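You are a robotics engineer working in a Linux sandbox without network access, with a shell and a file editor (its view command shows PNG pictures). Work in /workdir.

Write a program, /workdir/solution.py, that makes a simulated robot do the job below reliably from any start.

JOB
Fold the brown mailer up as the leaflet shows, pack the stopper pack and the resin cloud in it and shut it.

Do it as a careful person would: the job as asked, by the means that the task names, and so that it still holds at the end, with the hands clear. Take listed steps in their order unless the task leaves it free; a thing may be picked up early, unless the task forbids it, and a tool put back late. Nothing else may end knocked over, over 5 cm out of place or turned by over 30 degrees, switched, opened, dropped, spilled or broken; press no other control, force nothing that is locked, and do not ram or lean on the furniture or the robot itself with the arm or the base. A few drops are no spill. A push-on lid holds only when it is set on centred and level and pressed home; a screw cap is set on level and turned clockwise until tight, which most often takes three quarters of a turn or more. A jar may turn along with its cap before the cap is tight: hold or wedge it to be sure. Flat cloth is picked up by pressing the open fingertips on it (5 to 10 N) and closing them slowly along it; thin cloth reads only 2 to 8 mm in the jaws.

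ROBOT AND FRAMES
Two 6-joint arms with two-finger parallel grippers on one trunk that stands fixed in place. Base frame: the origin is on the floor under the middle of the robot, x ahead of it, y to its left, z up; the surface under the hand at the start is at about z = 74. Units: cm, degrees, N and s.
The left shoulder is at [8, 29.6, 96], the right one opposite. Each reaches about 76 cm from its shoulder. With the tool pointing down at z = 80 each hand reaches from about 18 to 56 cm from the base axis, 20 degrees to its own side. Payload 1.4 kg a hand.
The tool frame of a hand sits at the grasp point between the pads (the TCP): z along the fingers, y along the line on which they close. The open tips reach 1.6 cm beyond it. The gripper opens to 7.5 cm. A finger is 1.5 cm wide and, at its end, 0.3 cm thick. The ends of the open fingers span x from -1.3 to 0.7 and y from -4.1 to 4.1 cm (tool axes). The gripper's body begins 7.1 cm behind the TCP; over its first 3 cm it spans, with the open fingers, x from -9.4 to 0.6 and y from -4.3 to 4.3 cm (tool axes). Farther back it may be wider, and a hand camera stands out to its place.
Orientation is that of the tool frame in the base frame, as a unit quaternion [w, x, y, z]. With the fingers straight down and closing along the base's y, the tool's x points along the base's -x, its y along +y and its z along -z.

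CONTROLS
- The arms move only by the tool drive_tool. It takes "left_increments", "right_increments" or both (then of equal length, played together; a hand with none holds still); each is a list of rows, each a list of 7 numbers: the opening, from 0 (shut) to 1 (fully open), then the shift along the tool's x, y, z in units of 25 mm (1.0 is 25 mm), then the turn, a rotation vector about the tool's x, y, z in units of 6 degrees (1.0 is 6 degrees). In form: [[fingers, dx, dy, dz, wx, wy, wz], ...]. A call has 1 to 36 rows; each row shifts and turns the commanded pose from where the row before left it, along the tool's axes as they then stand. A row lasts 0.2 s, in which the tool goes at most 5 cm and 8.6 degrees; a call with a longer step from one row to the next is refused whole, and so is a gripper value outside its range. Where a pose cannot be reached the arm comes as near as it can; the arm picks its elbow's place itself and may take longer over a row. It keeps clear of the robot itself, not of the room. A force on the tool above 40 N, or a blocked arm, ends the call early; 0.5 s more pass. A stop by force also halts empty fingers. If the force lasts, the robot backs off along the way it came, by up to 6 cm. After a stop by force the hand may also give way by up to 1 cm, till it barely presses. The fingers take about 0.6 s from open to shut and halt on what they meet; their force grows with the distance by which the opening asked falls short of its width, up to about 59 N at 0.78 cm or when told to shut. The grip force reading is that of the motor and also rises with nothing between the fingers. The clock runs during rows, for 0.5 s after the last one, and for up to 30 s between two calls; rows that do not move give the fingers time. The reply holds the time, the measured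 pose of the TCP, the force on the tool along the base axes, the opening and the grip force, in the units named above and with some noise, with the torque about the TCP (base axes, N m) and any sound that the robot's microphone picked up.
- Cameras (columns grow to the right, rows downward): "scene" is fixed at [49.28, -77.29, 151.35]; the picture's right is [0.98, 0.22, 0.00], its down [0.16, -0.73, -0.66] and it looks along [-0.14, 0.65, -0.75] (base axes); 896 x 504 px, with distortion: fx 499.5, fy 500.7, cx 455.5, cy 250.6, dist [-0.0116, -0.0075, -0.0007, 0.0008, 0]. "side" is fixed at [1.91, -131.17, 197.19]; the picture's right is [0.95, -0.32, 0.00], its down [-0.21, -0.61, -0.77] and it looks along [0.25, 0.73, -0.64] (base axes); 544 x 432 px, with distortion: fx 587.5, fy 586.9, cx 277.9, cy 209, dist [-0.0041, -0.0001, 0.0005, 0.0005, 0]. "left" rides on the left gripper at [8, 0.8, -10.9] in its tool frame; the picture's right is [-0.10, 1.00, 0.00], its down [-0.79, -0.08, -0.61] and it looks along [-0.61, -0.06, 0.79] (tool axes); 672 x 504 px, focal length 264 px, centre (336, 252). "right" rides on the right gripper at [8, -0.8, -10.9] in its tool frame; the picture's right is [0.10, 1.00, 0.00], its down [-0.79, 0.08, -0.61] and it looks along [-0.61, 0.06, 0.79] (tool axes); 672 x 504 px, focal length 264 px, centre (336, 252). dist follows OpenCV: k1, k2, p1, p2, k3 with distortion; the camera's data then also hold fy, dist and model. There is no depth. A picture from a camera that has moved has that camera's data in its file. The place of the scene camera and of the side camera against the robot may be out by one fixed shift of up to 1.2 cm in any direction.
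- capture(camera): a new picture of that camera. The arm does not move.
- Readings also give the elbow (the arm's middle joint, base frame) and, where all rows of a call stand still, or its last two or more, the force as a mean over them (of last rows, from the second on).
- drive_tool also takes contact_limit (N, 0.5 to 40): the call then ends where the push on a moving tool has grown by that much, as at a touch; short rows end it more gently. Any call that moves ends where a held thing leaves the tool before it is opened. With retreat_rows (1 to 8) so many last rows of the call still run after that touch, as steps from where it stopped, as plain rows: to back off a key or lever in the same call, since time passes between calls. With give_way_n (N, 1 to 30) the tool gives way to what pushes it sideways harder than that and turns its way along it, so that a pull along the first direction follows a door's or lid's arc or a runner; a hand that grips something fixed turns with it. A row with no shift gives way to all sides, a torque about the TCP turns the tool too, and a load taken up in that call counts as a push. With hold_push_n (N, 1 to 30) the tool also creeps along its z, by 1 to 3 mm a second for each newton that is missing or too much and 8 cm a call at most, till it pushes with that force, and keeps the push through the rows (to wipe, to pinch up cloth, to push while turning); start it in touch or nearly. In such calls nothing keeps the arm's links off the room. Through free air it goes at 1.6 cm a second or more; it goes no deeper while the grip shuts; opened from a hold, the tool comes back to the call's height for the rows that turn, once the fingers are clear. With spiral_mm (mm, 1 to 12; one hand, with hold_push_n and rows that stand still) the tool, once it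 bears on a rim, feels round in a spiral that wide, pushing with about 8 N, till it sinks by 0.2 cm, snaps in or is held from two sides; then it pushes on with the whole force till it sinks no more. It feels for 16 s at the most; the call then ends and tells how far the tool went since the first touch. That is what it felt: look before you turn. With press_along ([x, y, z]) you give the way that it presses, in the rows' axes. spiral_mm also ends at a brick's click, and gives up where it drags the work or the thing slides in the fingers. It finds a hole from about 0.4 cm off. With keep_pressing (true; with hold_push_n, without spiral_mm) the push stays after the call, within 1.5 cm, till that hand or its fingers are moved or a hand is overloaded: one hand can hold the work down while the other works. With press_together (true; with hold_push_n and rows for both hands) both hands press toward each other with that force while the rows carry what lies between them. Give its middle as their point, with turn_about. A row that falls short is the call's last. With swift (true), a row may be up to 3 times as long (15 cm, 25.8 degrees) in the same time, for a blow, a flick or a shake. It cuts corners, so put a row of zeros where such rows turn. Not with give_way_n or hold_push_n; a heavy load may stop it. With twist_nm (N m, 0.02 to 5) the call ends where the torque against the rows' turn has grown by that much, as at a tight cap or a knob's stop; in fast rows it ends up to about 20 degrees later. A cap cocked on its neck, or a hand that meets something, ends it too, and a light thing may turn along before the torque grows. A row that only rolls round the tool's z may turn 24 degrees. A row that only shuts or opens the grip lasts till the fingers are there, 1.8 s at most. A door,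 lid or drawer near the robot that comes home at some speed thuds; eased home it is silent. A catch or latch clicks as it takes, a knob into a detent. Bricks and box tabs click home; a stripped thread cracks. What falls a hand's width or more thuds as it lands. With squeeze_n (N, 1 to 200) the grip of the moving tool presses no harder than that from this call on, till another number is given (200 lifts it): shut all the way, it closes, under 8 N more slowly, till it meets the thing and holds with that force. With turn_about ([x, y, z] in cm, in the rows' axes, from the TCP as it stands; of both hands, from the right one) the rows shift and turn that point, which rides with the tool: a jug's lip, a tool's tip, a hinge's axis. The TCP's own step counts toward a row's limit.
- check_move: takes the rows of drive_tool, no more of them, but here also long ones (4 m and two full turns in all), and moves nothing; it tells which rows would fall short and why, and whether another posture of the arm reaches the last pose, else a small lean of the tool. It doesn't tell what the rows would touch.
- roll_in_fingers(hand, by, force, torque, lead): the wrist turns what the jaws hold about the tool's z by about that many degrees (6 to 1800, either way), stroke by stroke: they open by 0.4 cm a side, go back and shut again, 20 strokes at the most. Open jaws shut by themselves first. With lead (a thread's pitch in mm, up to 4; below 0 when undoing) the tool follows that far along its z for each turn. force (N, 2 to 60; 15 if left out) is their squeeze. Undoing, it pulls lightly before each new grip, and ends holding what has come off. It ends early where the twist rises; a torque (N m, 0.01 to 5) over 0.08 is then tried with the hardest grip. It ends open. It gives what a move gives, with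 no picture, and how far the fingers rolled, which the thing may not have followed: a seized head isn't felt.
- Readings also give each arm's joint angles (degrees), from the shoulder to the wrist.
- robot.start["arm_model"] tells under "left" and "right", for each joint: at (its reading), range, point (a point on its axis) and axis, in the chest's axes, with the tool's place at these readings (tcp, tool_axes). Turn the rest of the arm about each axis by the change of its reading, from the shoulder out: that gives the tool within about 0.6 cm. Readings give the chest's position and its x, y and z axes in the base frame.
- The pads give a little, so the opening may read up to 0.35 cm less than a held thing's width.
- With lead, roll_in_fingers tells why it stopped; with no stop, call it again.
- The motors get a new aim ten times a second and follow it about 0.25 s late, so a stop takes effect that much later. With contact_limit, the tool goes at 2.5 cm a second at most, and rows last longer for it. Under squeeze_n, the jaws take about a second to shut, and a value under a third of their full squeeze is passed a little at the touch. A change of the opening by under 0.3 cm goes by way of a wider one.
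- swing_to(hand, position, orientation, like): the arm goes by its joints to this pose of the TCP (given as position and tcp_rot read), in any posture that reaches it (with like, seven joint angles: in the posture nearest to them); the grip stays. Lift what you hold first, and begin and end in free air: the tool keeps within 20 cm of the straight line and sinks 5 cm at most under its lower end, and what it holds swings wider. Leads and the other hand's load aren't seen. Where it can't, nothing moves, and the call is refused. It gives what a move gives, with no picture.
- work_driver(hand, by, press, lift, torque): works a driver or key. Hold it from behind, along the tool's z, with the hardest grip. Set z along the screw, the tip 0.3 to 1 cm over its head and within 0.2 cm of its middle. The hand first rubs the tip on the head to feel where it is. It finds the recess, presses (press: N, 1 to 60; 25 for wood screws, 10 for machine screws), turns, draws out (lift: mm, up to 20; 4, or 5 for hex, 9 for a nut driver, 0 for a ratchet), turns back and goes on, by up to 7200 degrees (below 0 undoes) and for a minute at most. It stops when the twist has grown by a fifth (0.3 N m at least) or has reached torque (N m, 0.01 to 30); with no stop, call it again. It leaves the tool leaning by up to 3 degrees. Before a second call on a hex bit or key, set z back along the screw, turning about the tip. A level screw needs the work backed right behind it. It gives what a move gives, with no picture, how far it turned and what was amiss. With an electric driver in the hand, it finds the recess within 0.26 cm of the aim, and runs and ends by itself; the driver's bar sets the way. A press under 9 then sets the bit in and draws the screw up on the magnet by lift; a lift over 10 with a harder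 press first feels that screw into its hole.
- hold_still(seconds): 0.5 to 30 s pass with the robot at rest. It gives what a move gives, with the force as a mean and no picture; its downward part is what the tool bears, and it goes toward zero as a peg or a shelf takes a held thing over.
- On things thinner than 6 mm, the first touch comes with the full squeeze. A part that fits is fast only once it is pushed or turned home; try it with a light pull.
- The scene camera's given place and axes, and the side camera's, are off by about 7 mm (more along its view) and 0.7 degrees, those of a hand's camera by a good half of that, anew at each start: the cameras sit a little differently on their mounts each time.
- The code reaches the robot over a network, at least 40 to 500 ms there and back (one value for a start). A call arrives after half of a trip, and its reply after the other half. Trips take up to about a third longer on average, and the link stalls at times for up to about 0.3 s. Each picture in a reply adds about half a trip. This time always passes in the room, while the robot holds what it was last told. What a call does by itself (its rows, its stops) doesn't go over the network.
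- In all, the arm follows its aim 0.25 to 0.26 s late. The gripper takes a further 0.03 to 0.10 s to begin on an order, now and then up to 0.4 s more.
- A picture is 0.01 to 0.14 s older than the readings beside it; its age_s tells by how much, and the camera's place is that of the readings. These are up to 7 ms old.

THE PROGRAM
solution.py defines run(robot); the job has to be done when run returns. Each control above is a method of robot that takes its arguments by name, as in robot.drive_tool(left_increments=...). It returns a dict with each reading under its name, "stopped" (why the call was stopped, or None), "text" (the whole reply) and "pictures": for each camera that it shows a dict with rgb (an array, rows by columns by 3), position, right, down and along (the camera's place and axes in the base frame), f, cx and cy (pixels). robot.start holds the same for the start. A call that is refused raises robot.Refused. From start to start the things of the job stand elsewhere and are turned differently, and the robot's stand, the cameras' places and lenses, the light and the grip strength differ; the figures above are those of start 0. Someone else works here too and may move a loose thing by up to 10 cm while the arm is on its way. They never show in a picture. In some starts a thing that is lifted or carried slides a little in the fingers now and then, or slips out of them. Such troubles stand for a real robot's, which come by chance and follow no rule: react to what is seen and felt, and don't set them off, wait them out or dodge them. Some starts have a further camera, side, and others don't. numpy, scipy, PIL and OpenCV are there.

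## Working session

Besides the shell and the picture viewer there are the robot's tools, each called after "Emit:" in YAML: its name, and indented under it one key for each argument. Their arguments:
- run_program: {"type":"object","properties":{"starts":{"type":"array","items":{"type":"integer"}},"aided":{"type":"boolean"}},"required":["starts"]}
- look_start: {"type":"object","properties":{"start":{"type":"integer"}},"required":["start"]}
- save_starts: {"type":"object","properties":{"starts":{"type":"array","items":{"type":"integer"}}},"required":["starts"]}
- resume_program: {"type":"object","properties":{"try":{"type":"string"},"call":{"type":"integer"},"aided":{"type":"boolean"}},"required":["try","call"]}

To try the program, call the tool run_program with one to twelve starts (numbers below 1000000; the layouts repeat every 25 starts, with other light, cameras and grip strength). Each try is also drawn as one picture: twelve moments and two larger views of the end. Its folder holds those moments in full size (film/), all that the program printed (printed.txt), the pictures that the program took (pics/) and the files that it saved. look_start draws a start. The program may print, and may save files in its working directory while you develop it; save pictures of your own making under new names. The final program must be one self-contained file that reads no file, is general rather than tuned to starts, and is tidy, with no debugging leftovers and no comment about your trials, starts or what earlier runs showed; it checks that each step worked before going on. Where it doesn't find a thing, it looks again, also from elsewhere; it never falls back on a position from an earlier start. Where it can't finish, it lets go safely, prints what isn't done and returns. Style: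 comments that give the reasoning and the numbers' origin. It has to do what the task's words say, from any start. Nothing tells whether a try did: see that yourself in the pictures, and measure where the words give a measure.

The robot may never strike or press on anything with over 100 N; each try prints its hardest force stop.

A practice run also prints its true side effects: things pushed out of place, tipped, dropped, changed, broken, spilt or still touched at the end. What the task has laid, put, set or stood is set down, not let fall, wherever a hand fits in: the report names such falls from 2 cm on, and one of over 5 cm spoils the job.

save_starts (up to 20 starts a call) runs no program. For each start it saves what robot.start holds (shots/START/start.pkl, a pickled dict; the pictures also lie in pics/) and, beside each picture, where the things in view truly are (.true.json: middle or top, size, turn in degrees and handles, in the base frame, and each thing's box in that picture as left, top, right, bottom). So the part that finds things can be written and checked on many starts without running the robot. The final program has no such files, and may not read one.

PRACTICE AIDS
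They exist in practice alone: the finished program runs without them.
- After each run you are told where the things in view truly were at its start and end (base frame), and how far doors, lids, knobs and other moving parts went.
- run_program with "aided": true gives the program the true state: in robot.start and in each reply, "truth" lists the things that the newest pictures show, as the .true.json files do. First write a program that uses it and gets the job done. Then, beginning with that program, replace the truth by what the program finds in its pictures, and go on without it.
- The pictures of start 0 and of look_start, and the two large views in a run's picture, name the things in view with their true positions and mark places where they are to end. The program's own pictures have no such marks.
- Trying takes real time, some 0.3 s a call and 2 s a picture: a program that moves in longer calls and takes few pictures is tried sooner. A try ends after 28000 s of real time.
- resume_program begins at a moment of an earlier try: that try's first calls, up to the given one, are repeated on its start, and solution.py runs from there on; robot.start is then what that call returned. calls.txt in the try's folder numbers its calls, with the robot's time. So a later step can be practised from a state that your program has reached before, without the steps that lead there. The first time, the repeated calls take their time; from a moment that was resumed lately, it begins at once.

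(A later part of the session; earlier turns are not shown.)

View /workdir/v/a.jpg

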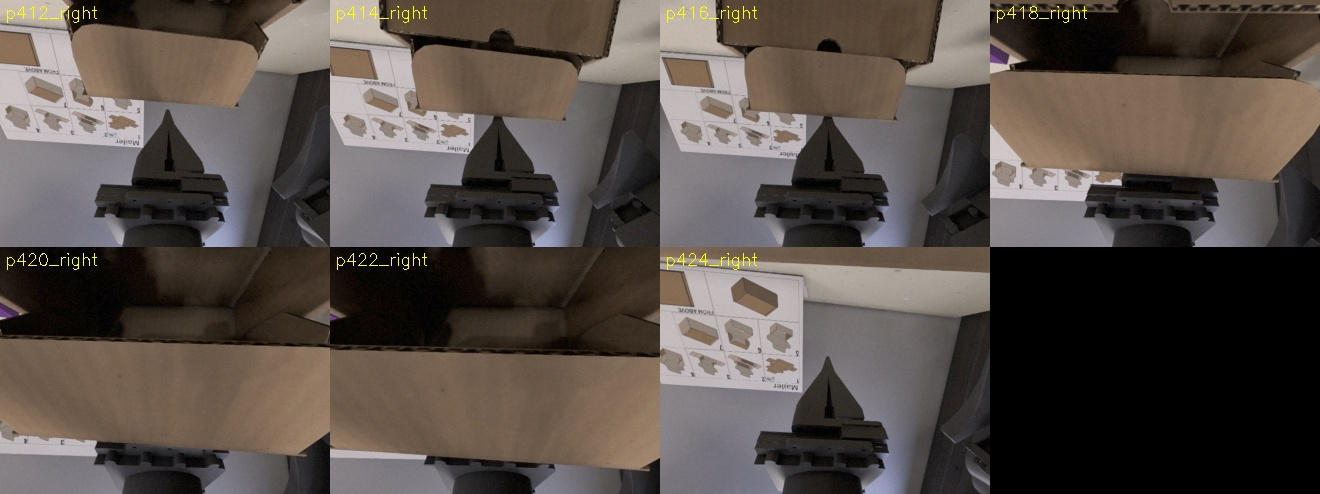

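```bash
cd /workdir && ls && wc -l src/*.py exp/*.py dev.py && cat src/a_base.py src/b_cam.py src/c_model.py
```

```text
__pycache__
clr.py
dev.py
dry
exp
last
lg
log.txt
mk
mont
pics
runs
shots
show
sim
sm
solution.py
src
start0
t.py
t2.py
v
  148 src/a_base.py
   28 src/b_cam.py
  125 src/c_model.py
  203 src/d_fit.py
  112 src/e_state.py
  137 src/f_rig.py
  376 src/g_fold.py
   80 exp/dbg.py
    3 exp/e1.py
    3 exp/e2.py
   16 exp/e3.py
   66 exp/lib0.py
   92 dev.py
 1389 total
import re

import numpy as np
import cv2
from scipy.optimize import least_squares
from scipy.spatial.transform import Rotation

HANDS = ("left", "right")
UP = np.array([0.0, 0.0, 1.0])


def vec(*a):
    return np.array(a, float)


def unit(v):
    v = np.asarray(v, float)
    return v / np.linalg.norm(v)


def rot(axis, deg):
    """Rotation matrix about an axis."""
    return cv2.Rodrigues(unit(axis) * np.radians(deg))[0]


def rotvec(R):
    """Rotation vector of a matrix, in degrees."""
    return np.degrees(Rotation.from_matrix(R).as_rotvec())


def from_rotvec(w):
    return cv2.Rodrigues(np.radians(np.asarray(w, float)))[0]


def rx(a):
    return rot((1, 0, 0), a)


def ry(a):
    return rot((0, 1, 0), a)


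def rz(a):
    return rot((0, 0, 1), a)


def pose(p=(0, 0, 0), R=None):
    T = np.eye(4)
    T[:3, 3] = p
    if R is not None:
        T[:3, :3] = R
    return T


def inv(T):
    R = T[:3, :3].T
    return pose(-R @ T[:3, 3], R)


def apply(T, pts):
    return np.asarray(pts, float) @ T[:3, :3].T + T[:3, 3]


def between(A, B, s):
    """The pose a share s of the way from A to B."""
    w = rotvec(A[:3, :3].T @ B[:3, :3])
    return pose(A[:3, 3] + s * (B[:3, 3] - A[:3, 3]), A[:3, :3] @ from_rotvec(s * w))


def wrap(a):
    return (a + 180.0) % 360.0 - 180.0


def sind(a):
    return np.sin(np.radians(a))


def cosd(a):
    return np.cos(np.radians(a))


def atan2d(y, x):
    return np.degrees(np.arctan2(y, x))


# Link lengths and joint ranges as robot.start["arm_model"] gives them.
ARM_BASE = {"left": vec(6, 30, 96), "right": vec(6, -30, 96)}
UPPER_ARM, FOREARM, FOREARM_BEND = 26.4, np.hypot(24.5, 6.0), atan2d(6.0, 24.5)
WRIST_LINK = 7.4
WRIST_IN_TOOL = vec(-4.4, 0, -16.63)
TOOL_AT_ZERO = np.array([[0, 0, 1], [0, 1, 0], [-1, 0, 0]], float)
JOINT_LOW = vec(-148, -88, -88, -88, -88, -118)
JOINT_HIGH = vec(148, 118, 85, 88, 88, 118)


def joints_for(hand, T):
    """Elbow-up joint angles for a tool pose, and the least room (degrees) to any limit."""
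    w = apply(T, WRIST_IN_TOOL) - ARM_BASE[hand]
    a1 = atan2d(w[1], w[0])
    M = rz(-a1) @ T[:3, :3] @ TOOL_AT_ZERO.T
    pitch = atan2d(-M[2, 0], M[0, 0])
    a5 = np.degrees(np.arcsin(np.clip(M[1, 0], -1, 1)))
    a6 = atan2d(-M[1, 2], M[1, 1])
    r = np.hypot(w[0], w[1]) - 2.0 - WRIST_LINK * cosd(pitch)
    z = w[2] + WRIST_LINK * sind(pitch)
    d = np.hypot(r, z)
    c = (d * d - UPPER_ARM ** 2 - FOREARM ** 2) / (2 * UPPER_ARM * FOREARM)
    bend = np.degrees(np.arccos(np.clip(c, -1, 1)))
    a2 = 90 - atan2d(z, r) - atan2d(FOREARM * sind(bend), UPPER_ARM + FOREARM * cosd(bend))
    a3 = bend - 90 + FOREARM_BEND
    q = vec(a1, a2, a3, pitch - a2 - a3, a5, a6)
    room = min((q - JOINT_LOW).min(), (JOINT_HIGH - q).min(), 6.0 * (UPPER_ARM + FOREARM - d))
    return q, room


def tool_pose(reply, hand):
    w, x, y, z = reply[hand + "_tcp_rot"]
    return pose(reply[hand + "_position"], Rotation.from_quat([x, y, z, w]).as_matrix())


def arm_chain(hand, q):
    """Tool pose for joint angles, with a point on each joint's axis and that axis."""
    R1 = rz(q[0])
    R2 = R1 @ ry(q[1])
    R3 = R2 @ ry(q[2])
    R4 = R3 @ ry(q[3])
    R5 = R4 @ rz(q[4])
    R = R5 @ rx(q[5]) @ TOOL_AT_ZERO
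    shoulder = ARM_BASE[hand] + 2.0 * R1[:, 0]
    elbow = shoulder + UPPER_ARM * R2[:, 2]
    pitch = elbow + R3 @ (24.5, 0, 6.0)
    wrist = pitch + WRIST_LINK * R4[:, 0]
    points = np.array([ARM_BASE[hand], shoulder, elbow, pitch, wrist, wrist])
    axes = np.array([UP, R1[:, 1], R1[:, 1], R1[:, 1], R4[:, 2], R5[:, 0]])
    return pose(wrist - R @ WRIST_IN_TOOL, R), points, axes


JOINT_STIFFNESS = vec(250, 280, 250, 35, 14, 11)  # N m per radian, from force readings against lag


def pushing(hand, T, force, point):
    """The pose to command so that the soft arm, held at T, exerts a force with a point of its tool."""
    _, points, axes = arm_chain(hand, joints_for(hand, T)[0])
    p = apply(T, point)
    J = np.cross(axes, p - points)
    bend = J @ force / 100 / JOINT_STIFFNESS
    R = from_rotvec(np.degrees(bend @ axes)) @ T[:3, :3]
    return pose(p + bend @ J - R @ point, R)


class Picture:
    """A picture with its camera: T is the camera's pose (x right, y down, z along)."""

    def __init__(self, data):
        self.rgb = np.ascontiguousarray(data["rgb"], np.uint8)
        self.h, self.w = self.rgb.shape[:2]
        u, _, vt = np.linalg.svd(np.array([data["right"], data["down"], data["along"]], float).T)
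        self.T = pose(data["position"], u @ vt)
        self.f = vec(data["f"], data.get("fy", data["f"]))
        self.c = vec(data["cx"], data["cy"])
        self.dist = np.array(data.get("dist", np.zeros(5)), float)

    def pixels(self, P):
        """Pixels of points given in the camera's frame."""
        z = np.maximum(P[..., 2], 0.5)
        x, y = np.clip(P[..., 0] / z, -20, 20), np.clip(P[..., 1] / z, -20, 20)
        if self.dist.any():
            k1, k2, p1, p2, k3 = self.dist
            r2 = np.minimum(x * x + y * y, 2.0)
            k = 1 + r2 * (k1 + r2 * (k2 + r2 * k3))
            x, y = (x * k + 2 * p1 * x * y + p2 * (r2 + 2 * x * x),
                    y * k + p1 * (r2 + 2 * y * y) + 2 * p2 * x * y)
        return np.stack([x, y], -1) * self.f + self.c - 0.5

    def project(self, P, T=None):
        return self.pixels(apply(inv(self.T if T is None else T), P))


BOARD = 0.3


def build_panels():
    """The blank lying flat: u to its right, v toward the lid, origin under the floor's middle.

    name -> (parent, point on the crease, way the panel sticks out, outline, free edges)."""
    def mirrored(half):
        return half + [(-u, v) for u, v in half[::-1]]

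    def both_ends(half):
        return half + [(u, -v) for u, v in half[::-1]]

    notch = [(1.05 * cosd(a), -11.4 + 1.05 * sind(a)) for a in (0, 36, 72)]
    corner = [(5.2 + 2 * cosd(a), 25.0 + 2 * sind(a)) for a in (0, 30, 60, 90)]
    panels = {
        "floor": (None, (0, 0), (0, 1), mirrored([(8.84, -5.15), (8.84, 5.15)]), []),
        "front": ("floor", (0, -5.15), (0, -1), mirrored([(8.6, -5.15), (8.6, -11.4)] + notch), range(1, 8)),
        "back": ("floor", (0, 5.15), (0, 1), mirrored([(8.6, 5.15), (8.6, 11.45)]), []),
        "lid": ("back", (0, 11.45), (0, 1), mirrored([(7.7, 11.45), (7.7, 21.43)]), []),
        "tuck": ("lid", (0, 21.43), (0, 1), mirrored([(7.2, 21.43)] + corner), range(9)),
    }
    ear = [(8.5, 5.32), (12.7, 5.32), (13.0, 5.7), (13.0, 9.8), (10.6, 11.0), (8.5, 11.12)]
    wing = [(7.7, 11.6), (8.6, 11.7), (10.0, 12.4), (11.5, 13.8), (12.9, 15.9), (12.9, 18.8), (7.7, 20.9)]
    for side, s in (("L", -1), ("R", 1)):
        for name, parent, outline, free in (
                ("front_ear", "front", [(u, -v) for u, v in ear], range(5)),
                ("back_ear", "back", ear, range(5)),
                ("wing", "lid", wing, range(6)),
                ("outer", "floor", both_ends([(8.84, 5.15), (15.14, 5.15)]), (0, 2)),
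                ("top", "outer" + side, both_ends([(15.14, 4.8), (15.81, 4.8)]), (0, 2)),
                ("inner", "top" + side, both_ends([(15.81, 4.77), (21.9, 4.5)]), range(3))):
            panels[name + side] = (parent, (s * outline[0][0], 0), (s, 0), [(s * u, v) for u, v in outline], free)
    return {name: (parent, vec(*at, BOARD / 2), vec(*out, 0), np.array(outline, float), list(free))
            for name, (parent, at, out, outline, free) in panels.items()}


PANELS = build_panels()
CREASES = list(PANELS)[1:]


def panel_poses(angles):
    """For each panel the motion from its flat place to its folded one (box frame)."""
    poses = {}
    for name, (parent, at, out, _, _) in PANELS.items():
        if parent is None:
            poses[name] = np.eye(4)
        else:
            R = rot((out[1], -out[0], 0), angles.get(name, 0.0))
            poses[name] = poses[parent] @ pose(at - R @ at, R)
    return poses


def edge_samples(name, spacing=0.45):
    """Points along a panel's outline, their outward normals, and whether they are on a cut edge."""
    outline, free = PANELS[name][3:]
    following = np.roll(outline, -1, 0)
    turn = np.sign(np.sum(outline[:, 0] * following[:, 1] - outline[:, 1] * following[:, 0]))
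    pts, normals, cut = [], [], []
    for i, (a, b) in enumerate(zip(outline, following)):
        n = int(np.linalg.norm(b - a) / spacing)
        d = unit(b - a)
        for k in range(n):
            pts.append((*(a + (b - a) * (k + 0.5) / n), BOARD / 2))
            normals.append((turn * d[1], -turn * d[0], 0))
            cut.append(i in free)
    return np.array(pts), np.array(normals), np.array(cut)


EDGES = {name: edge_samples(name) for name in PANELS}


def block(xs, ys, zs):
    return np.array([(x, y, z) for x in xs for y in ys for z in zs], float)


# A finger's cross sections from the tip back (tool z, least x, greatest x, thickness).
FINGER = [(1.6, -0.5, 0.5, 0.3), (-1.0, -2.9, 0.6, 0.85), (-3.0, -5.1, 0.7, 1.9),
          (-4.3, -9.3, 0.7, 2.9), (-6.5, -9.3, 0.7, 2.9)]


def gripper_pieces(gap):
    """Convex pieces of the gripper in the tool frame."""
    pieces = [block((-9.4, 0.7), (-4.5, 4.5), (-8.3, -5.4)), block((-7.4, -1.4), (-3, 3), (-19.5, -8.3))]
    for s in (-1, 1):
        rings = [block((x0, x1), (s * gap / 2, s * (gap / 2 + t)), (z,)) for z, x0, x1, t in FINGER]
        pieces += [np.vstack(pair) for pair in zip(rings, rings[1:])]
    return pieces


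def arm_capsules(hand, T):
    """The arm's links, wrist motors and camera as (end, end, radius) in the base frame."""
    _, P, A = arm_chain(hand, joints_for(hand, T)[0])
    lift = np.cross(unit(P[3] - P[2]), A[2])
    return [(P[1], P[2], 4.0), (P[2], P[2] + 5.5 * lift, 4.5), (P[2] + 5.5 * lift, P[3], 3.8),
            (P[3], P[4] + 6 * A[4], 3.8), (P[4] + 3 * A[4], P[4] + 7 * A[4], 3.6),
            (*apply(T, [(-4.4, 0, -9), (-4.4, 0, -17)]), 3.3),
            (*apply(T, [(-1.5, 0, -11.8), (8, 0, -11.8)]), 0.8),
            (*apply(T, [(8.4, -0.8, -11.8), (8.4, 0.8, -11.8)]), 1.8)]


def segment_gaps(A, B):
    """Least distances between two lists of capsules, as a table."""
    s = np.linspace(0, 1, 9)[:, None, None]
    a0, a1, ra = (np.array(c) for c in zip(*A))
    b0, b1, rb = (np.array(c) for c in zip(*B))
    p = (a0 + s * (a1 - a0))[:, :, None] - b0
    d = b1 - b0
    t = np.clip((p * d).sum(-1) / (d * d).sum(-1), 0, 1)
    return np.linalg.norm(p - t[..., None] * d, axis=-1).min(0) - ra[:, None] - rb


def hand_capsules(T):
    palm = [(*apply(T, [(x, -3, -6.5), (x, 3, -6.5)]), 2.0) for x in (-7.6, -4.4, -1.2)]
    return palm + [(*apply(T, [(0, 0, 1.0), (x, 0, -4.5)]), 0.7) for x in (0, -6.5)]


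def self_clearance(poses):
    """How near the arms come to each other and to the plate that carries them."""
    bodies = [arm_capsules(hand, T) + hand_capsules(T) for hand, T in poses.items()]
    plate = min(np.hypot(max(p[0] - 16.0, 0), max(p[2] - 89.3, 82.0 - p[2], 0)) - r
                for body in bodies for a, b, r in body[2:] for p in (a, (a + b) / 2, b))
    return min(plate, segment_gaps(*bodies).min()) if len(bodies) == 2 else plate
```

```bash
cd /workdir && cat src/d_fit.py src/e_state.py
```

```text
# Where a hand's camera sits on the tool, from the task's figures (mean of the given camera data).
CAMERA_MOUNT = {"left": pose((8.0, 0.78, -10.93), from_rotvec((-28.41, -31.38, 91.76))),
                "right": pose((8.0, -0.78, -10.93), from_rotvec((-30.57, -27.71, 81.14)))}
TIP_MARK = vec(0.42, 0.2, 1.56)  # the corner of a fingertip that ends its outline in the picture


def log_colours(rgb, blur=0.8):
    return np.log(cv2.GaussianBlur(rgb.astype(np.float32), (0, 0), blur) + 8.0)


def sample(image, uv):
    uv = np.asarray(uv, np.float32)
    flat = uv.reshape(-1, 1, 2) if uv.ndim == 2 else uv
    out = cv2.remap(image, flat, None, cv2.INTER_LINEAR, borderMode=cv2.BORDER_REPLICATE)
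    return out[:, 0] if uv.ndim == 2 else out


def fingertip_pixel(pic, guess):
    """End of the dark finger that enters the window round the guess from below, or None."""
    zoom, half = 4, 30
    x0, y0 = np.round(guess).astype(int) - half
    grey = pic.rgb[y0:y0 + 2 * half, x0:x0 + 2 * half, 0].astype(np.float32)
    grey = cv2.resize(cv2.GaussianBlur(grey, (0, 0), 0.5), None, fx=zoom, fy=zoom, interpolation=cv2.INTER_CUBIC)
    light, dark = np.percentile(grey, 60), np.percentile(grey, 2)
    found = None
    for _ in range(2):
        mask = cv2.morphologyEx((grey < 0.55 * light + 0.45 * dark).astype(np.uint8), cv2.MORPH_OPEN,
                                cv2.getStructuringElement(cv2.MORPH_ELLIPSE, (13, 13)))
        labels = cv2.connectedComponents(mask)[1]
        bottom = labels[-1][labels[-1] > 0]
        if not len(bottom):
            return None
        ys, xs = np.nonzero(labels == np.bincount(bottom).argmax())
        top = ys.min()
        end = ys < top + 3 * zoom
        width = np.count_nonzero(ys == top + 8 * zoom) / zoom
        if top < 6 * zoom or not 7 < width < 16:
            return None
        x = int(xs[end].mean())
        around = grey[top - 5 * zoom:top - 2 * zoom, max(x - 6 * zoom, 0):x + 6 * zoom]
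        light, dark = np.median(around), np.median(grey[ys, xs][ys < top + 12 * zoom])
        if light < 1.4 * dark or around.min() < 0.75 * light:
            return None
        found = vec(x0 + (xs[end].mean() + 0.5) / zoom - 0.5, y0 + top / zoom - 0.5)
    return found


def mount_shift(pic, hand, gap):
    """How far the camera sits off its nominal place, from where it sees both open fingertips."""
    marks = np.array([TIP_MARK * (1, s, 1) + (0, s * gap / 2, 0) for s in (-1, 1)])
    seen = [fingertip_pixel(pic, uv) for uv in pic.project(marks, CAMERA_MOUNT[hand])]
    if any(uv is None for uv in seen):
        return None

    def error(shift):
        return (pic.project(marks, pose(shift) @ CAMERA_MOUNT[hand]) - seen).ravel()

    fit = least_squares(error, np.zeros(3))
    return fit.x if np.abs(fit.fun).max() < 2.0 and np.linalg.norm(fit.x) < 1.8 else None


def inside(outline, pts):
    """Which points lie in a polygon."""
    a, b = outline[:, None], np.roll(outline, -1, 0)[:, None]
    x, y = pts[:, 0], pts[:, 1]
    spans = (a[..., 1] > y) != (b[..., 1] > y)
    cross = a[..., 0] + (y - a[..., 1]) * (b[..., 0] - a[..., 0]) / (b[..., 1] - a[..., 1] + 1e-12)
    return (spans & (x < cross)).sum(0) % 2 == 1


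def hidden_by_panels(pts, owners, eye, poses):
    """Which points (box frame) lie behind another panel as seen from the eye."""
    hidden = np.zeros(len(pts), bool)
    for k, name in enumerate(PANELS):
        back = inv(poses[name])
        p, e = apply(back, pts), apply(back, eye)
        hp, he = p[:, 2] - BOARD / 2, e[2] - BOARD / 2
        test = (hp * he < 0) & (np.abs(hp) > 0.2) & (owners != k)
        if test.any():
            hit = p[test] + (e - p[test]) * (hp[test] / (hp[test] - he))[:, None]
            hidden[test] |= inside(PANELS[name][3], hit)
    return hidden


class View:
    """A picture made ready for fitting the mailer's edges; pieces are convex things that hide it."""

    def __init__(self, pic, pieces=()):
        self.pic = pic
        logs = log_colours(pic.rgb)
        # Brightness, and brownness weighted up since shadows leave it alone.
        self.features = np.dstack([logs.mean(2), 1.5 * (2 * logs[..., 0] - logs[..., 1] - logs[..., 2])])
        self.brown = 0.7
        self.blocked = np.zeros((pic.h, pic.w), np.uint8)
        for piece, margin in pieces:
            P = apply(inv(pic.T), piece)
            if P[:, 2].max() > 1.0:
                hull = cv2.convexHull(pic.pixels(P).astype(np.int32))
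                cv2.fillConvexPoly(self.blocked, hull, 1)
                width = 2 * margin * pic.f[0] / max(P[:, 2].mean(), 5.0)
                cv2.polylines(self.blocked, [hull], True, 1, int(width) + 4)

    def shows(self, uv):
        ok = (uv > 4).all(1) & (uv < (self.pic.w - 5, self.pic.h - 5)).all(1)
        at = uv[ok].astype(int)
        ok[ok] = self.blocked[at[:, 1], at[:, 0]] == 0
        return ok

    def visible_edges(self, camera, angles, skip=()):
        """Edge points of the faces turned to the camera (its pose in the box frame)."""
        poses, eye = panel_poses(angles), camera[:3, 3]
        parts = []
        for k, name in enumerate(PANELS):
            if name in skip:
                continue
            pts, normals, cut = EDGES[name]
            to_eye = apply(inv(poses[name]), eye) - pts
            facing = to_eye[:, 2] / np.linalg.norm(to_eye, axis=1)
            use = cut & (np.abs(facing) > 0.15)
            local = (pts + np.sign(facing)[:, None] * UP * BOARD / 2)[use]
            parts.append((np.full(len(local), k), local, apply(poses[name], local),
                          apply(poses[name], local + 0.1 * normals[use]),
                          apply(poses[name], local + 0.1 * np.cross(UP, normals[use]))))
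        owner, local, P, beyond, along = (np.concatenate(a) for a in zip(*parts))
        uv = self.pic.project(P, camera)
        tangent = self.pic.project(along, camera) - uv
        normal = tangent[:, ::-1] * (1, -1) / (np.linalg.norm(tangent, axis=1, keepdims=True) + 1e-9)
        normal *= np.sign(np.sum(normal * (self.pic.project(beyond, camera) - uv), 1))[:, None]
        ok = self.shows(uv) & (apply(inv(camera), P)[:, 2] > 2.0) & ~hidden_by_panels(P, owner, eye, poses)
        return owner[ok], local[ok], uv[ok], normal[ok]

    def edge_scores(self, uv, normal, reach):
        """Along each normal: how much each place looks like the end of an even cardboard face."""
        steps = np.arange(-reach - 7, reach + 8)
        at = uv[:, None] + steps[:, None] * normal[:, None]
        f = sample(self.features, at)
        n = len(steps)

        def shifted(k):
            return f[:, 7 + k:n - 7 + k]

        step = np.linalg.norm(shifted(1) - shifted(-1) + 0.5 * (shifted(2) - shifted(-2)), axis=2)
        rough = np.linalg.norm(shifted(-6) - shifted(-3), axis=2)
        darker = np.maximum(shifted(-4)[..., 0] - shifted(-1)[..., 0], 0) * (shifted(1)[..., 0] > shifted(-1)[..., 0])
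        brown = np.clip((shifted(-3)[..., 1] + shifted(-4)[..., 1]) / 2 / self.brown * 4 - 2.2, 0.02, 1)
        free = sample(self.blocked, at)[:, 7:n - 7] == 0
        return step / (step + 0.25) * np.exp(-(rough / 0.3) ** 2 - (darker / 0.1) ** 2) * brown * free


def nudged(T, x):
    """A pose shifted by x[:3] and turned about its own origin by x[3:6], along the outer axes."""
    return pose(T[:3, 3] + x[:3], from_rotvec(x[3:6]) @ T[:3, :3])


def pose_change(A, B):
    return np.concatenate([B[:3, 3] - A[:3, 3], rotvec(B[:3, :3] @ A[:3, :3].T)])


def fit_edges(view, camera, angles, prior, reaches, start=None, skip=()):
    """Fit a change x (camera pose in the box frame, then crease angles) to the edges in a view.

    Returns x, its covariance, and for each panel how many edge points matched and were expected."""
    def place(x):
        return nudged(camera, x), {name: angles[name] + d for name, d in zip(CREASES, x[6:])}

    x = np.zeros(len(prior)) if start is None else start.copy()
    info = firm = np.linalg.inv(prior)
    matched, expected = np.zeros(len(PANELS)), np.zeros(len(PANELS))
    for reach in reaches:
        owner, local, uv, normal = view.visible_edges(*place(x), skip)
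        if not len(owner):
            break
        scores = view.edge_scores(uv, normal, reach)
        # The three best peaks on each normal stay candidates, placed to a fraction of a pixel.
        before, mid, after = scores[:, :-2], scores[:, 1:-1], scores[:, 2:]
        peaks = np.where((mid >= before) & (mid > after) & (mid > 0.15), mid, 0)
        fine = np.clip((after - before) / (2 * (2 * mid - before - after) + 1e-9), -0.5, 0.5)
        best = np.argsort(-peaks, 1)[:, :3]
        peaks = np.take_along_axis(peaks, best, 1)
        spots = np.take_along_axis(np.arange(1 - reach, reach) + fine, best, 1)

        def offsets(x):
            moved, folded = place(x)
            poses = np.array(list(panel_poses(folded).values()))
            P = np.einsum("nij,nj->ni", poses[owner, :3, :3], local) + poses[owner, :3, 3]
            return np.sum((view.pic.project(P, moved) - uv) * normal, 1)

        J = np.array([offsets(x + 0.01 * e) / 0.01 for e in np.eye(len(x))]).T
        dx = np.zeros(len(x))
        for scale in np.maximum(reach * vec(0.8, 0.6, 0.45, 0.3, 0.22, 0.15), 1.0):
            w = peaks ** 2 * np.exp(-0.5 * ((spots - (J @ dx)[:, None]) / scale) ** 2)
            total = w.sum(1)
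            target = (w * spots).sum(1) / (total + 1e-12)
            # Neighbouring points share their errors, so each counts a sixth.
            weight = total / (total + 0.03) / scale ** 2 / 6
            info = J.T @ (J * weight[:, None]) + firm
            dx = np.linalg.solve(info, J.T @ (weight * target) - firm @ x)
        x = x + dx
        hit = ((np.abs(spots - (J @ dx)[:, None]) < 1.8) & (peaks > 0.2)).any(1)
        matched, expected = np.bincount(owner, hit, len(PANELS)), np.bincount(owner, None, len(PANELS))
    return x, np.linalg.inv(info), dict(zip(PANELS, matched)), dict(zip(PANELS, expected))


TABLE_Z = 74.0
# Spread of an arm's errors: joint zeros (degrees), then the hand's and the base's seat (cm, degrees).
ARM_SPREAD = vec(*[1.3] * 6, 0.15, 0.15, 0.15, 0.5, 0.5, 0.5, 0.25, 0.25, 0.4, 0.4, 0.4, 0.3)
ARM_PLAY = vec(0.12, 0.12, 0.1, 0.3, 0.3, 0.3)  # what is left from pose to pose (backlash)
FIXED_CAMERA_SPREAD = vec(1.2, 1.2, 1.2, 0.8, 0.8, 0.8)


class Estimate:
    """One Kalman filter over the arms' and cameras' errors and the mailer's pose and creases."""

    def __init__(self):
        spreads = {"left": ARM_SPREAD, "right": ARM_SPREAD, "scene": FIXED_CAMERA_SPREAD,
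                   "side": FIXED_CAMERA_SPREAD, "play": ARM_PLAY, "box": vec(2, 2, 0.01, 0.02, 0.02, 4)}
        spreads.update({name: vec(0.1) for name in CREASES})
        self.at, n = {}, 0
        for name, spread in spreads.items():
            self.at[name] = slice(n, n + len(spread))
            n += len(spread)
        self.x = np.zeros(n)
        self.P = np.diag(np.concatenate(list(spreads.values())) ** 2)
        self.mount = dict(CAMERA_MOUNT)

    def assume(self, name, value, spread):
        """Forget what was known of one part and start it afresh."""
        s = self.at[name]
        self.x[s] = value
        self.P[s, :] = self.P[:, s] = 0
        self.P[s, s] = np.diag(np.atleast_1d(spread) ** 2.0)

    def assume_box(self, T, cm, deg):
        self.assume("box", (T[0, 3], T[1, 3], 0, 0, 0, atan2d(T[1, 0], T[0, 0])), (cm, cm, 0.01, 0.02, 0.02, deg))

    def box(self, x=None):
        b = (self.x if x is None else x)[self.at["box"]]
        return pose(b[:3] + TABLE_Z * UP, rz(b[5]) @ from_rotvec((b[3], b[4], 0)))

    def angles(self):
        return {name: self.x[self.at[name]][0] for name in CREASES}

    def spread(self, name):
        return np.sqrt(np.diag(self.P)[self.at[name]])

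    @staticmethod
    def error_model(hand, T):
        """How each of an arm's errors moves the tool at a read pose."""
        _, points, axes = arm_chain(hand, joints_for(hand, T)[0])
        p, R, O = T[:3, 3], T[:3, :3], np.zeros((3, 3))
        joints = np.hstack([np.radians(np.cross(axes, p - points)), axes]).T
        lever = np.radians(np.cross(np.eye(3), p - ARM_BASE[hand])).T
        return np.hstack([joints, np.block([[R, O], [O, R]]), np.block([[np.eye(3), lever], [O, np.eye(3)]])])

    def true_pose(self, hand, read):
        return nudged(read, self.error_model(hand, read) @ self.x[self.at[hand]])

    def read_pose(self, hand, true):
        """The reading at which the tool truly stands at a pose."""
        read = true
        for _ in range(2):
            read = nudged(true, -self.error_model(hand, read) @ self.x[self.at[hand]])
        return read

    def see(self, name, view, read, least=0.55, tries=None, skip=()):
        """Learn from a view; read is the tool's reading or the fixed camera's given pose.

        tries lists other first guesses ({crease or "box": value}); the best fit is taken.
        Returns per panel the edge points matched and expected, or None if too few match."""
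        self.assume("play", 0, ARM_PLAY)
        model = self.error_model(name, read) if name in HANDS else None

        def camera(x):
            if model is None:
                return inv(self.box(x)) @ nudged(read, x[self.at[name]])
            return inv(self.box(x)) @ nudged(read, model @ x[self.at[name]] + x[self.at["play"]]) @ self.mount[name]

        n = len(self.x)
        now = camera(self.x)
        G = np.zeros((6 + len(CREASES), n))
        G[6:, n - len(CREASES):] = np.eye(len(CREASES))
        for part in (name, "play", "box"):
            for i in range(n)[self.at[part]]:
                G[:6, i] = pose_change(now, camera(self.x + 1e-3 * np.eye(n)[i])) / 1e-3
        S = G @ self.P @ G.T + 1e-8 * np.eye(len(G))
        # Search as far along the edges' normals as the present doubt about the pose calls for.
        doubt = np.sqrt(np.diag(S))
        far = view.pic.f[0] * (doubt[:3].max() / np.linalg.norm(now[:3, 3]) + np.radians(doubt[3:6].max()))
        far = max(far, view.pic.f[0] * np.radians(doubt[6:].max()) * 8 / np.linalg.norm(now[:3, 3]))
        reaches = [r for r in (40, 25, 14) if r < 2.5 * far and (model is not None or r < 20)] + [8, 5, 4, 4]
        best = None
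        for guess in tries or [{}]:
            x = self.x.copy()
            for part, value in guess.items():
                x[self.at[part]] = value
            start = np.concatenate([pose_change(now, camera(x)), (x - self.x)[-len(CREASES):]])
            fit = fit_edges(view, now, self.angles(), S, reaches, start, skip)
            matched, expected = sum(fit[2].values()), sum(fit[3].values())
            merit = matched - 0.5 * expected - 0.5 * fit[0] @ np.linalg.solve(S, fit[0])
            if best is None or merit > best[0]:
                best = (merit, matched, expected, fit)
        _, matched, expected, (y, after, *counts) = best
        trace_fit(self, name, view, now, y, matched, expected)  # DEBUG
        if matched < max(25, least * expected):
            return None
        K = self.P @ G.T @ np.linalg.inv(S)
        step = K @ y
        # A second pass makes up for the curvature of large corrections.
        step = step + K[:, :6] @ (y[:6] - pose_change(now, camera(self.x + step)))
        self.x = self.x + step
        self.P = self.P - K @ (S - after) @ K.T
        self.P = (self.P + self.P.T) / 2
        return counts
```

```bash
cd /workdir && cat src/f_rig.py
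```

```text
class Failed(Exception):
    """A step could not be done."""


FULL_GAP = 7.5
TIP = vec(0, 0, 1.6)


def facing(z, x):
    """Tool orientation with the fingers along z and the camera's side toward x."""
    z = unit(z)
    x = unit(np.asarray(x, float) - z * np.dot(x, z))
    return np.array([x, np.cross(z, x), z]).T


def lean(azimuth, tilt):
    """The direction that is tilted from straight down toward an azimuth."""
    return vec(sind(tilt) * cosd(azimuth), sind(tilt) * sind(azimuth), -cosd(tilt))


def tip_at(p, R, point=TIP):
    """Tool pose that puts a point of the tool (by default the middle of the tips) at p."""
    return pose(np.asarray(p, float) - R @ np.asarray(point, float), R)


class Rig:
    """The robot with its errors taken out: poses given to it and got from it are true ones."""

    def __init__(self, robot):
        self.robot = robot
        self.reply = robot.start
        self.est = Estimate()
        self.command = {h: tool_pose(self.reply, h) for h in HANDS}
        self.gap = {h: min(self.reply[h + "_finger_gap"], FULL_GAP) for h in HANDS}
        self.shifts = {h: [] for h in HANDS}

    def where(self, hand):
        return self.est.true_pose(hand, tool_pose(self.reply, hand))

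    def aim(self, hand):
        return self.est.true_pose(hand, self.command[hand])

    def force(self, hand):
        return np.array(self.reply[hand + "_force"], float)

    def move(self, paths, step=2.5, turn=7.0, settle=0, **options):
        """Lead hands through waypoints, each a pose or (pose, gap), step cm a row at most.

        The n-th waypoints of both hands are reached together. Returns False if the robot stopped."""
        paths = {h: p if isinstance(p, list) else [p] for h, p in paths.items()}
        rows = {h: [(self.command[h], self.gap[h])] for h in paths}
        for i in range(max(map(len, paths.values()))):
            legs, n = {}, 1
            for h, path in paths.items():
                A, a = B, b = rows[h][-1]
                if i < len(path):
                    B, b = path[i] if isinstance(path[i], tuple) else (path[i], a)
                    B = A if B is None else self.est.read_pose(h, B)
                legs[h] = (A, a, B, b)
                d = pose_change(A, B)
                n = max(n, np.linalg.norm(d[:3]) / step, np.linalg.norm(d[3:]) / turn, abs(b - a) / (2 * step))
            n = int(np.ceil(n - 1e-6))
            for h, (A, a, B, b) in legs.items():
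                rows[h] += [(between(A, B, k / n), a + (b - a) * k / n) for k in range(1, n + 1)]
        rows = {h: r[1:] + r[-1:] * settle for h, r in rows.items()}
        trace_plan(self, rows)  # DEBUG
        done, total = 0, len(next(iter(rows.values())))
        while done < total:
            calls = {}
            for h in rows:
                calls[h + "_increments"] = []
                for T, gap in rows[h][done:done + 36]:
                    D = inv(self.command[h]) @ T
                    shift, turn = D[:3, 3], rotvec(D[:3, :3])
                    # After a stop the first step can be longer than a row may be.
                    share = 1 / max(1, np.linalg.norm(shift) / 4.9, np.linalg.norm(turn) / 8.5)
                    self.command[h], self.gap[h] = between(self.command[h], T, share), gap
                    row = (np.clip(gap / FULL_GAP, 0, 1), *share * shift / 2.5, *share * turn / 6)
                    calls[h + "_increments"].append([float(v) for v in row])
            self.reply = self.robot.drive_tool(**calls, **options)
            trace_move(self, rows)  # DEBUG
            text = self.reply["text"]
            if not self.reply["stopped"] and "out of reach" not in text:
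                done += 36
                continue
            # The robot then takes up its command from where the hand has got to.
            last = re.search(r"row (\d+)", text)
            done = min(done + (int(last[1]) if last else 36), total)
            for h in rows:
                self.command[h], self.gap[h] = rows[h][done - 1]
                if h + " hand" in text:
                    self.command[h] = tool_pose(self.reply, h)
            # Card that gives way between the fingers is taken for a lost load; that is no reason to stop.
            if "left the tool" not in text:
                return False
        return True

    def swing(self, hand, T):
        """Go to a pose in free air by the joints, which also makes the command known again."""
        read = self.est.read_pose(hand, T)
        x, y, z, w = Rotation.from_matrix(read[:3, :3]).as_quat().tolist()
        self.reply = self.robot.swing_to(hand=hand, position=read[:3, 3].tolist(), orientation=[w, x, y, z])
        self.command[hand] = read
        trace_move(self, [hand])  # DEBUG

    def picture(self, camera):
        """A new picture with the camera's best known pose, and the pose that the robot gave."""
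        pic = Picture(self.robot.capture(camera=camera)["pictures"][camera])
        if camera not in HANDS:
            read, pic.T = pic.T, nudged(pic.T, self.est.x[self.est.at[camera]])
            return pic, read
        gap = self.reply[camera + "_finger_gap"]
        if gap > 7 and len(self.shifts[camera]) < 7:
            shift = mount_shift(pic, camera, gap)
            if shift is not None:
                self.shifts[camera].append(shift)
                self.est.mount[camera] = pose(np.median(self.shifts[camera], 0)) @ CAMERA_MOUNT[camera]
        pic.T = self.where(camera) @ self.est.mount[camera]
        return pic, tool_pose(self.reply, camera)

    def view(self, camera, pic):
        """The picture with the places blanked out where the arms are."""
        pieces = []
        ball = np.vstack([np.eye(3), -np.eye(3), block((-1, 1), (-1, 1), (-1, 1)) / 3 ** 0.5]) * 1.1
        for h in HANDS:
            T = self.where(h)
            margin = 0.1 if h == camera else 0.4
            pieces += [(apply(T, P), margin) for P in gripper_pieces(self.reply[h + "_finger_gap"])]
            if h != camera:
                pieces += [(np.vstack([a + r * ball, b + r * ball]), 0.3) for a, b, r in arm_capsules(h, T)]
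        return View(pic, pieces)

    def look(self, camera, **options):
        pic, read = self.picture(camera)
        return self.est.see(camera, self.view(camera, pic), read, **options)
```

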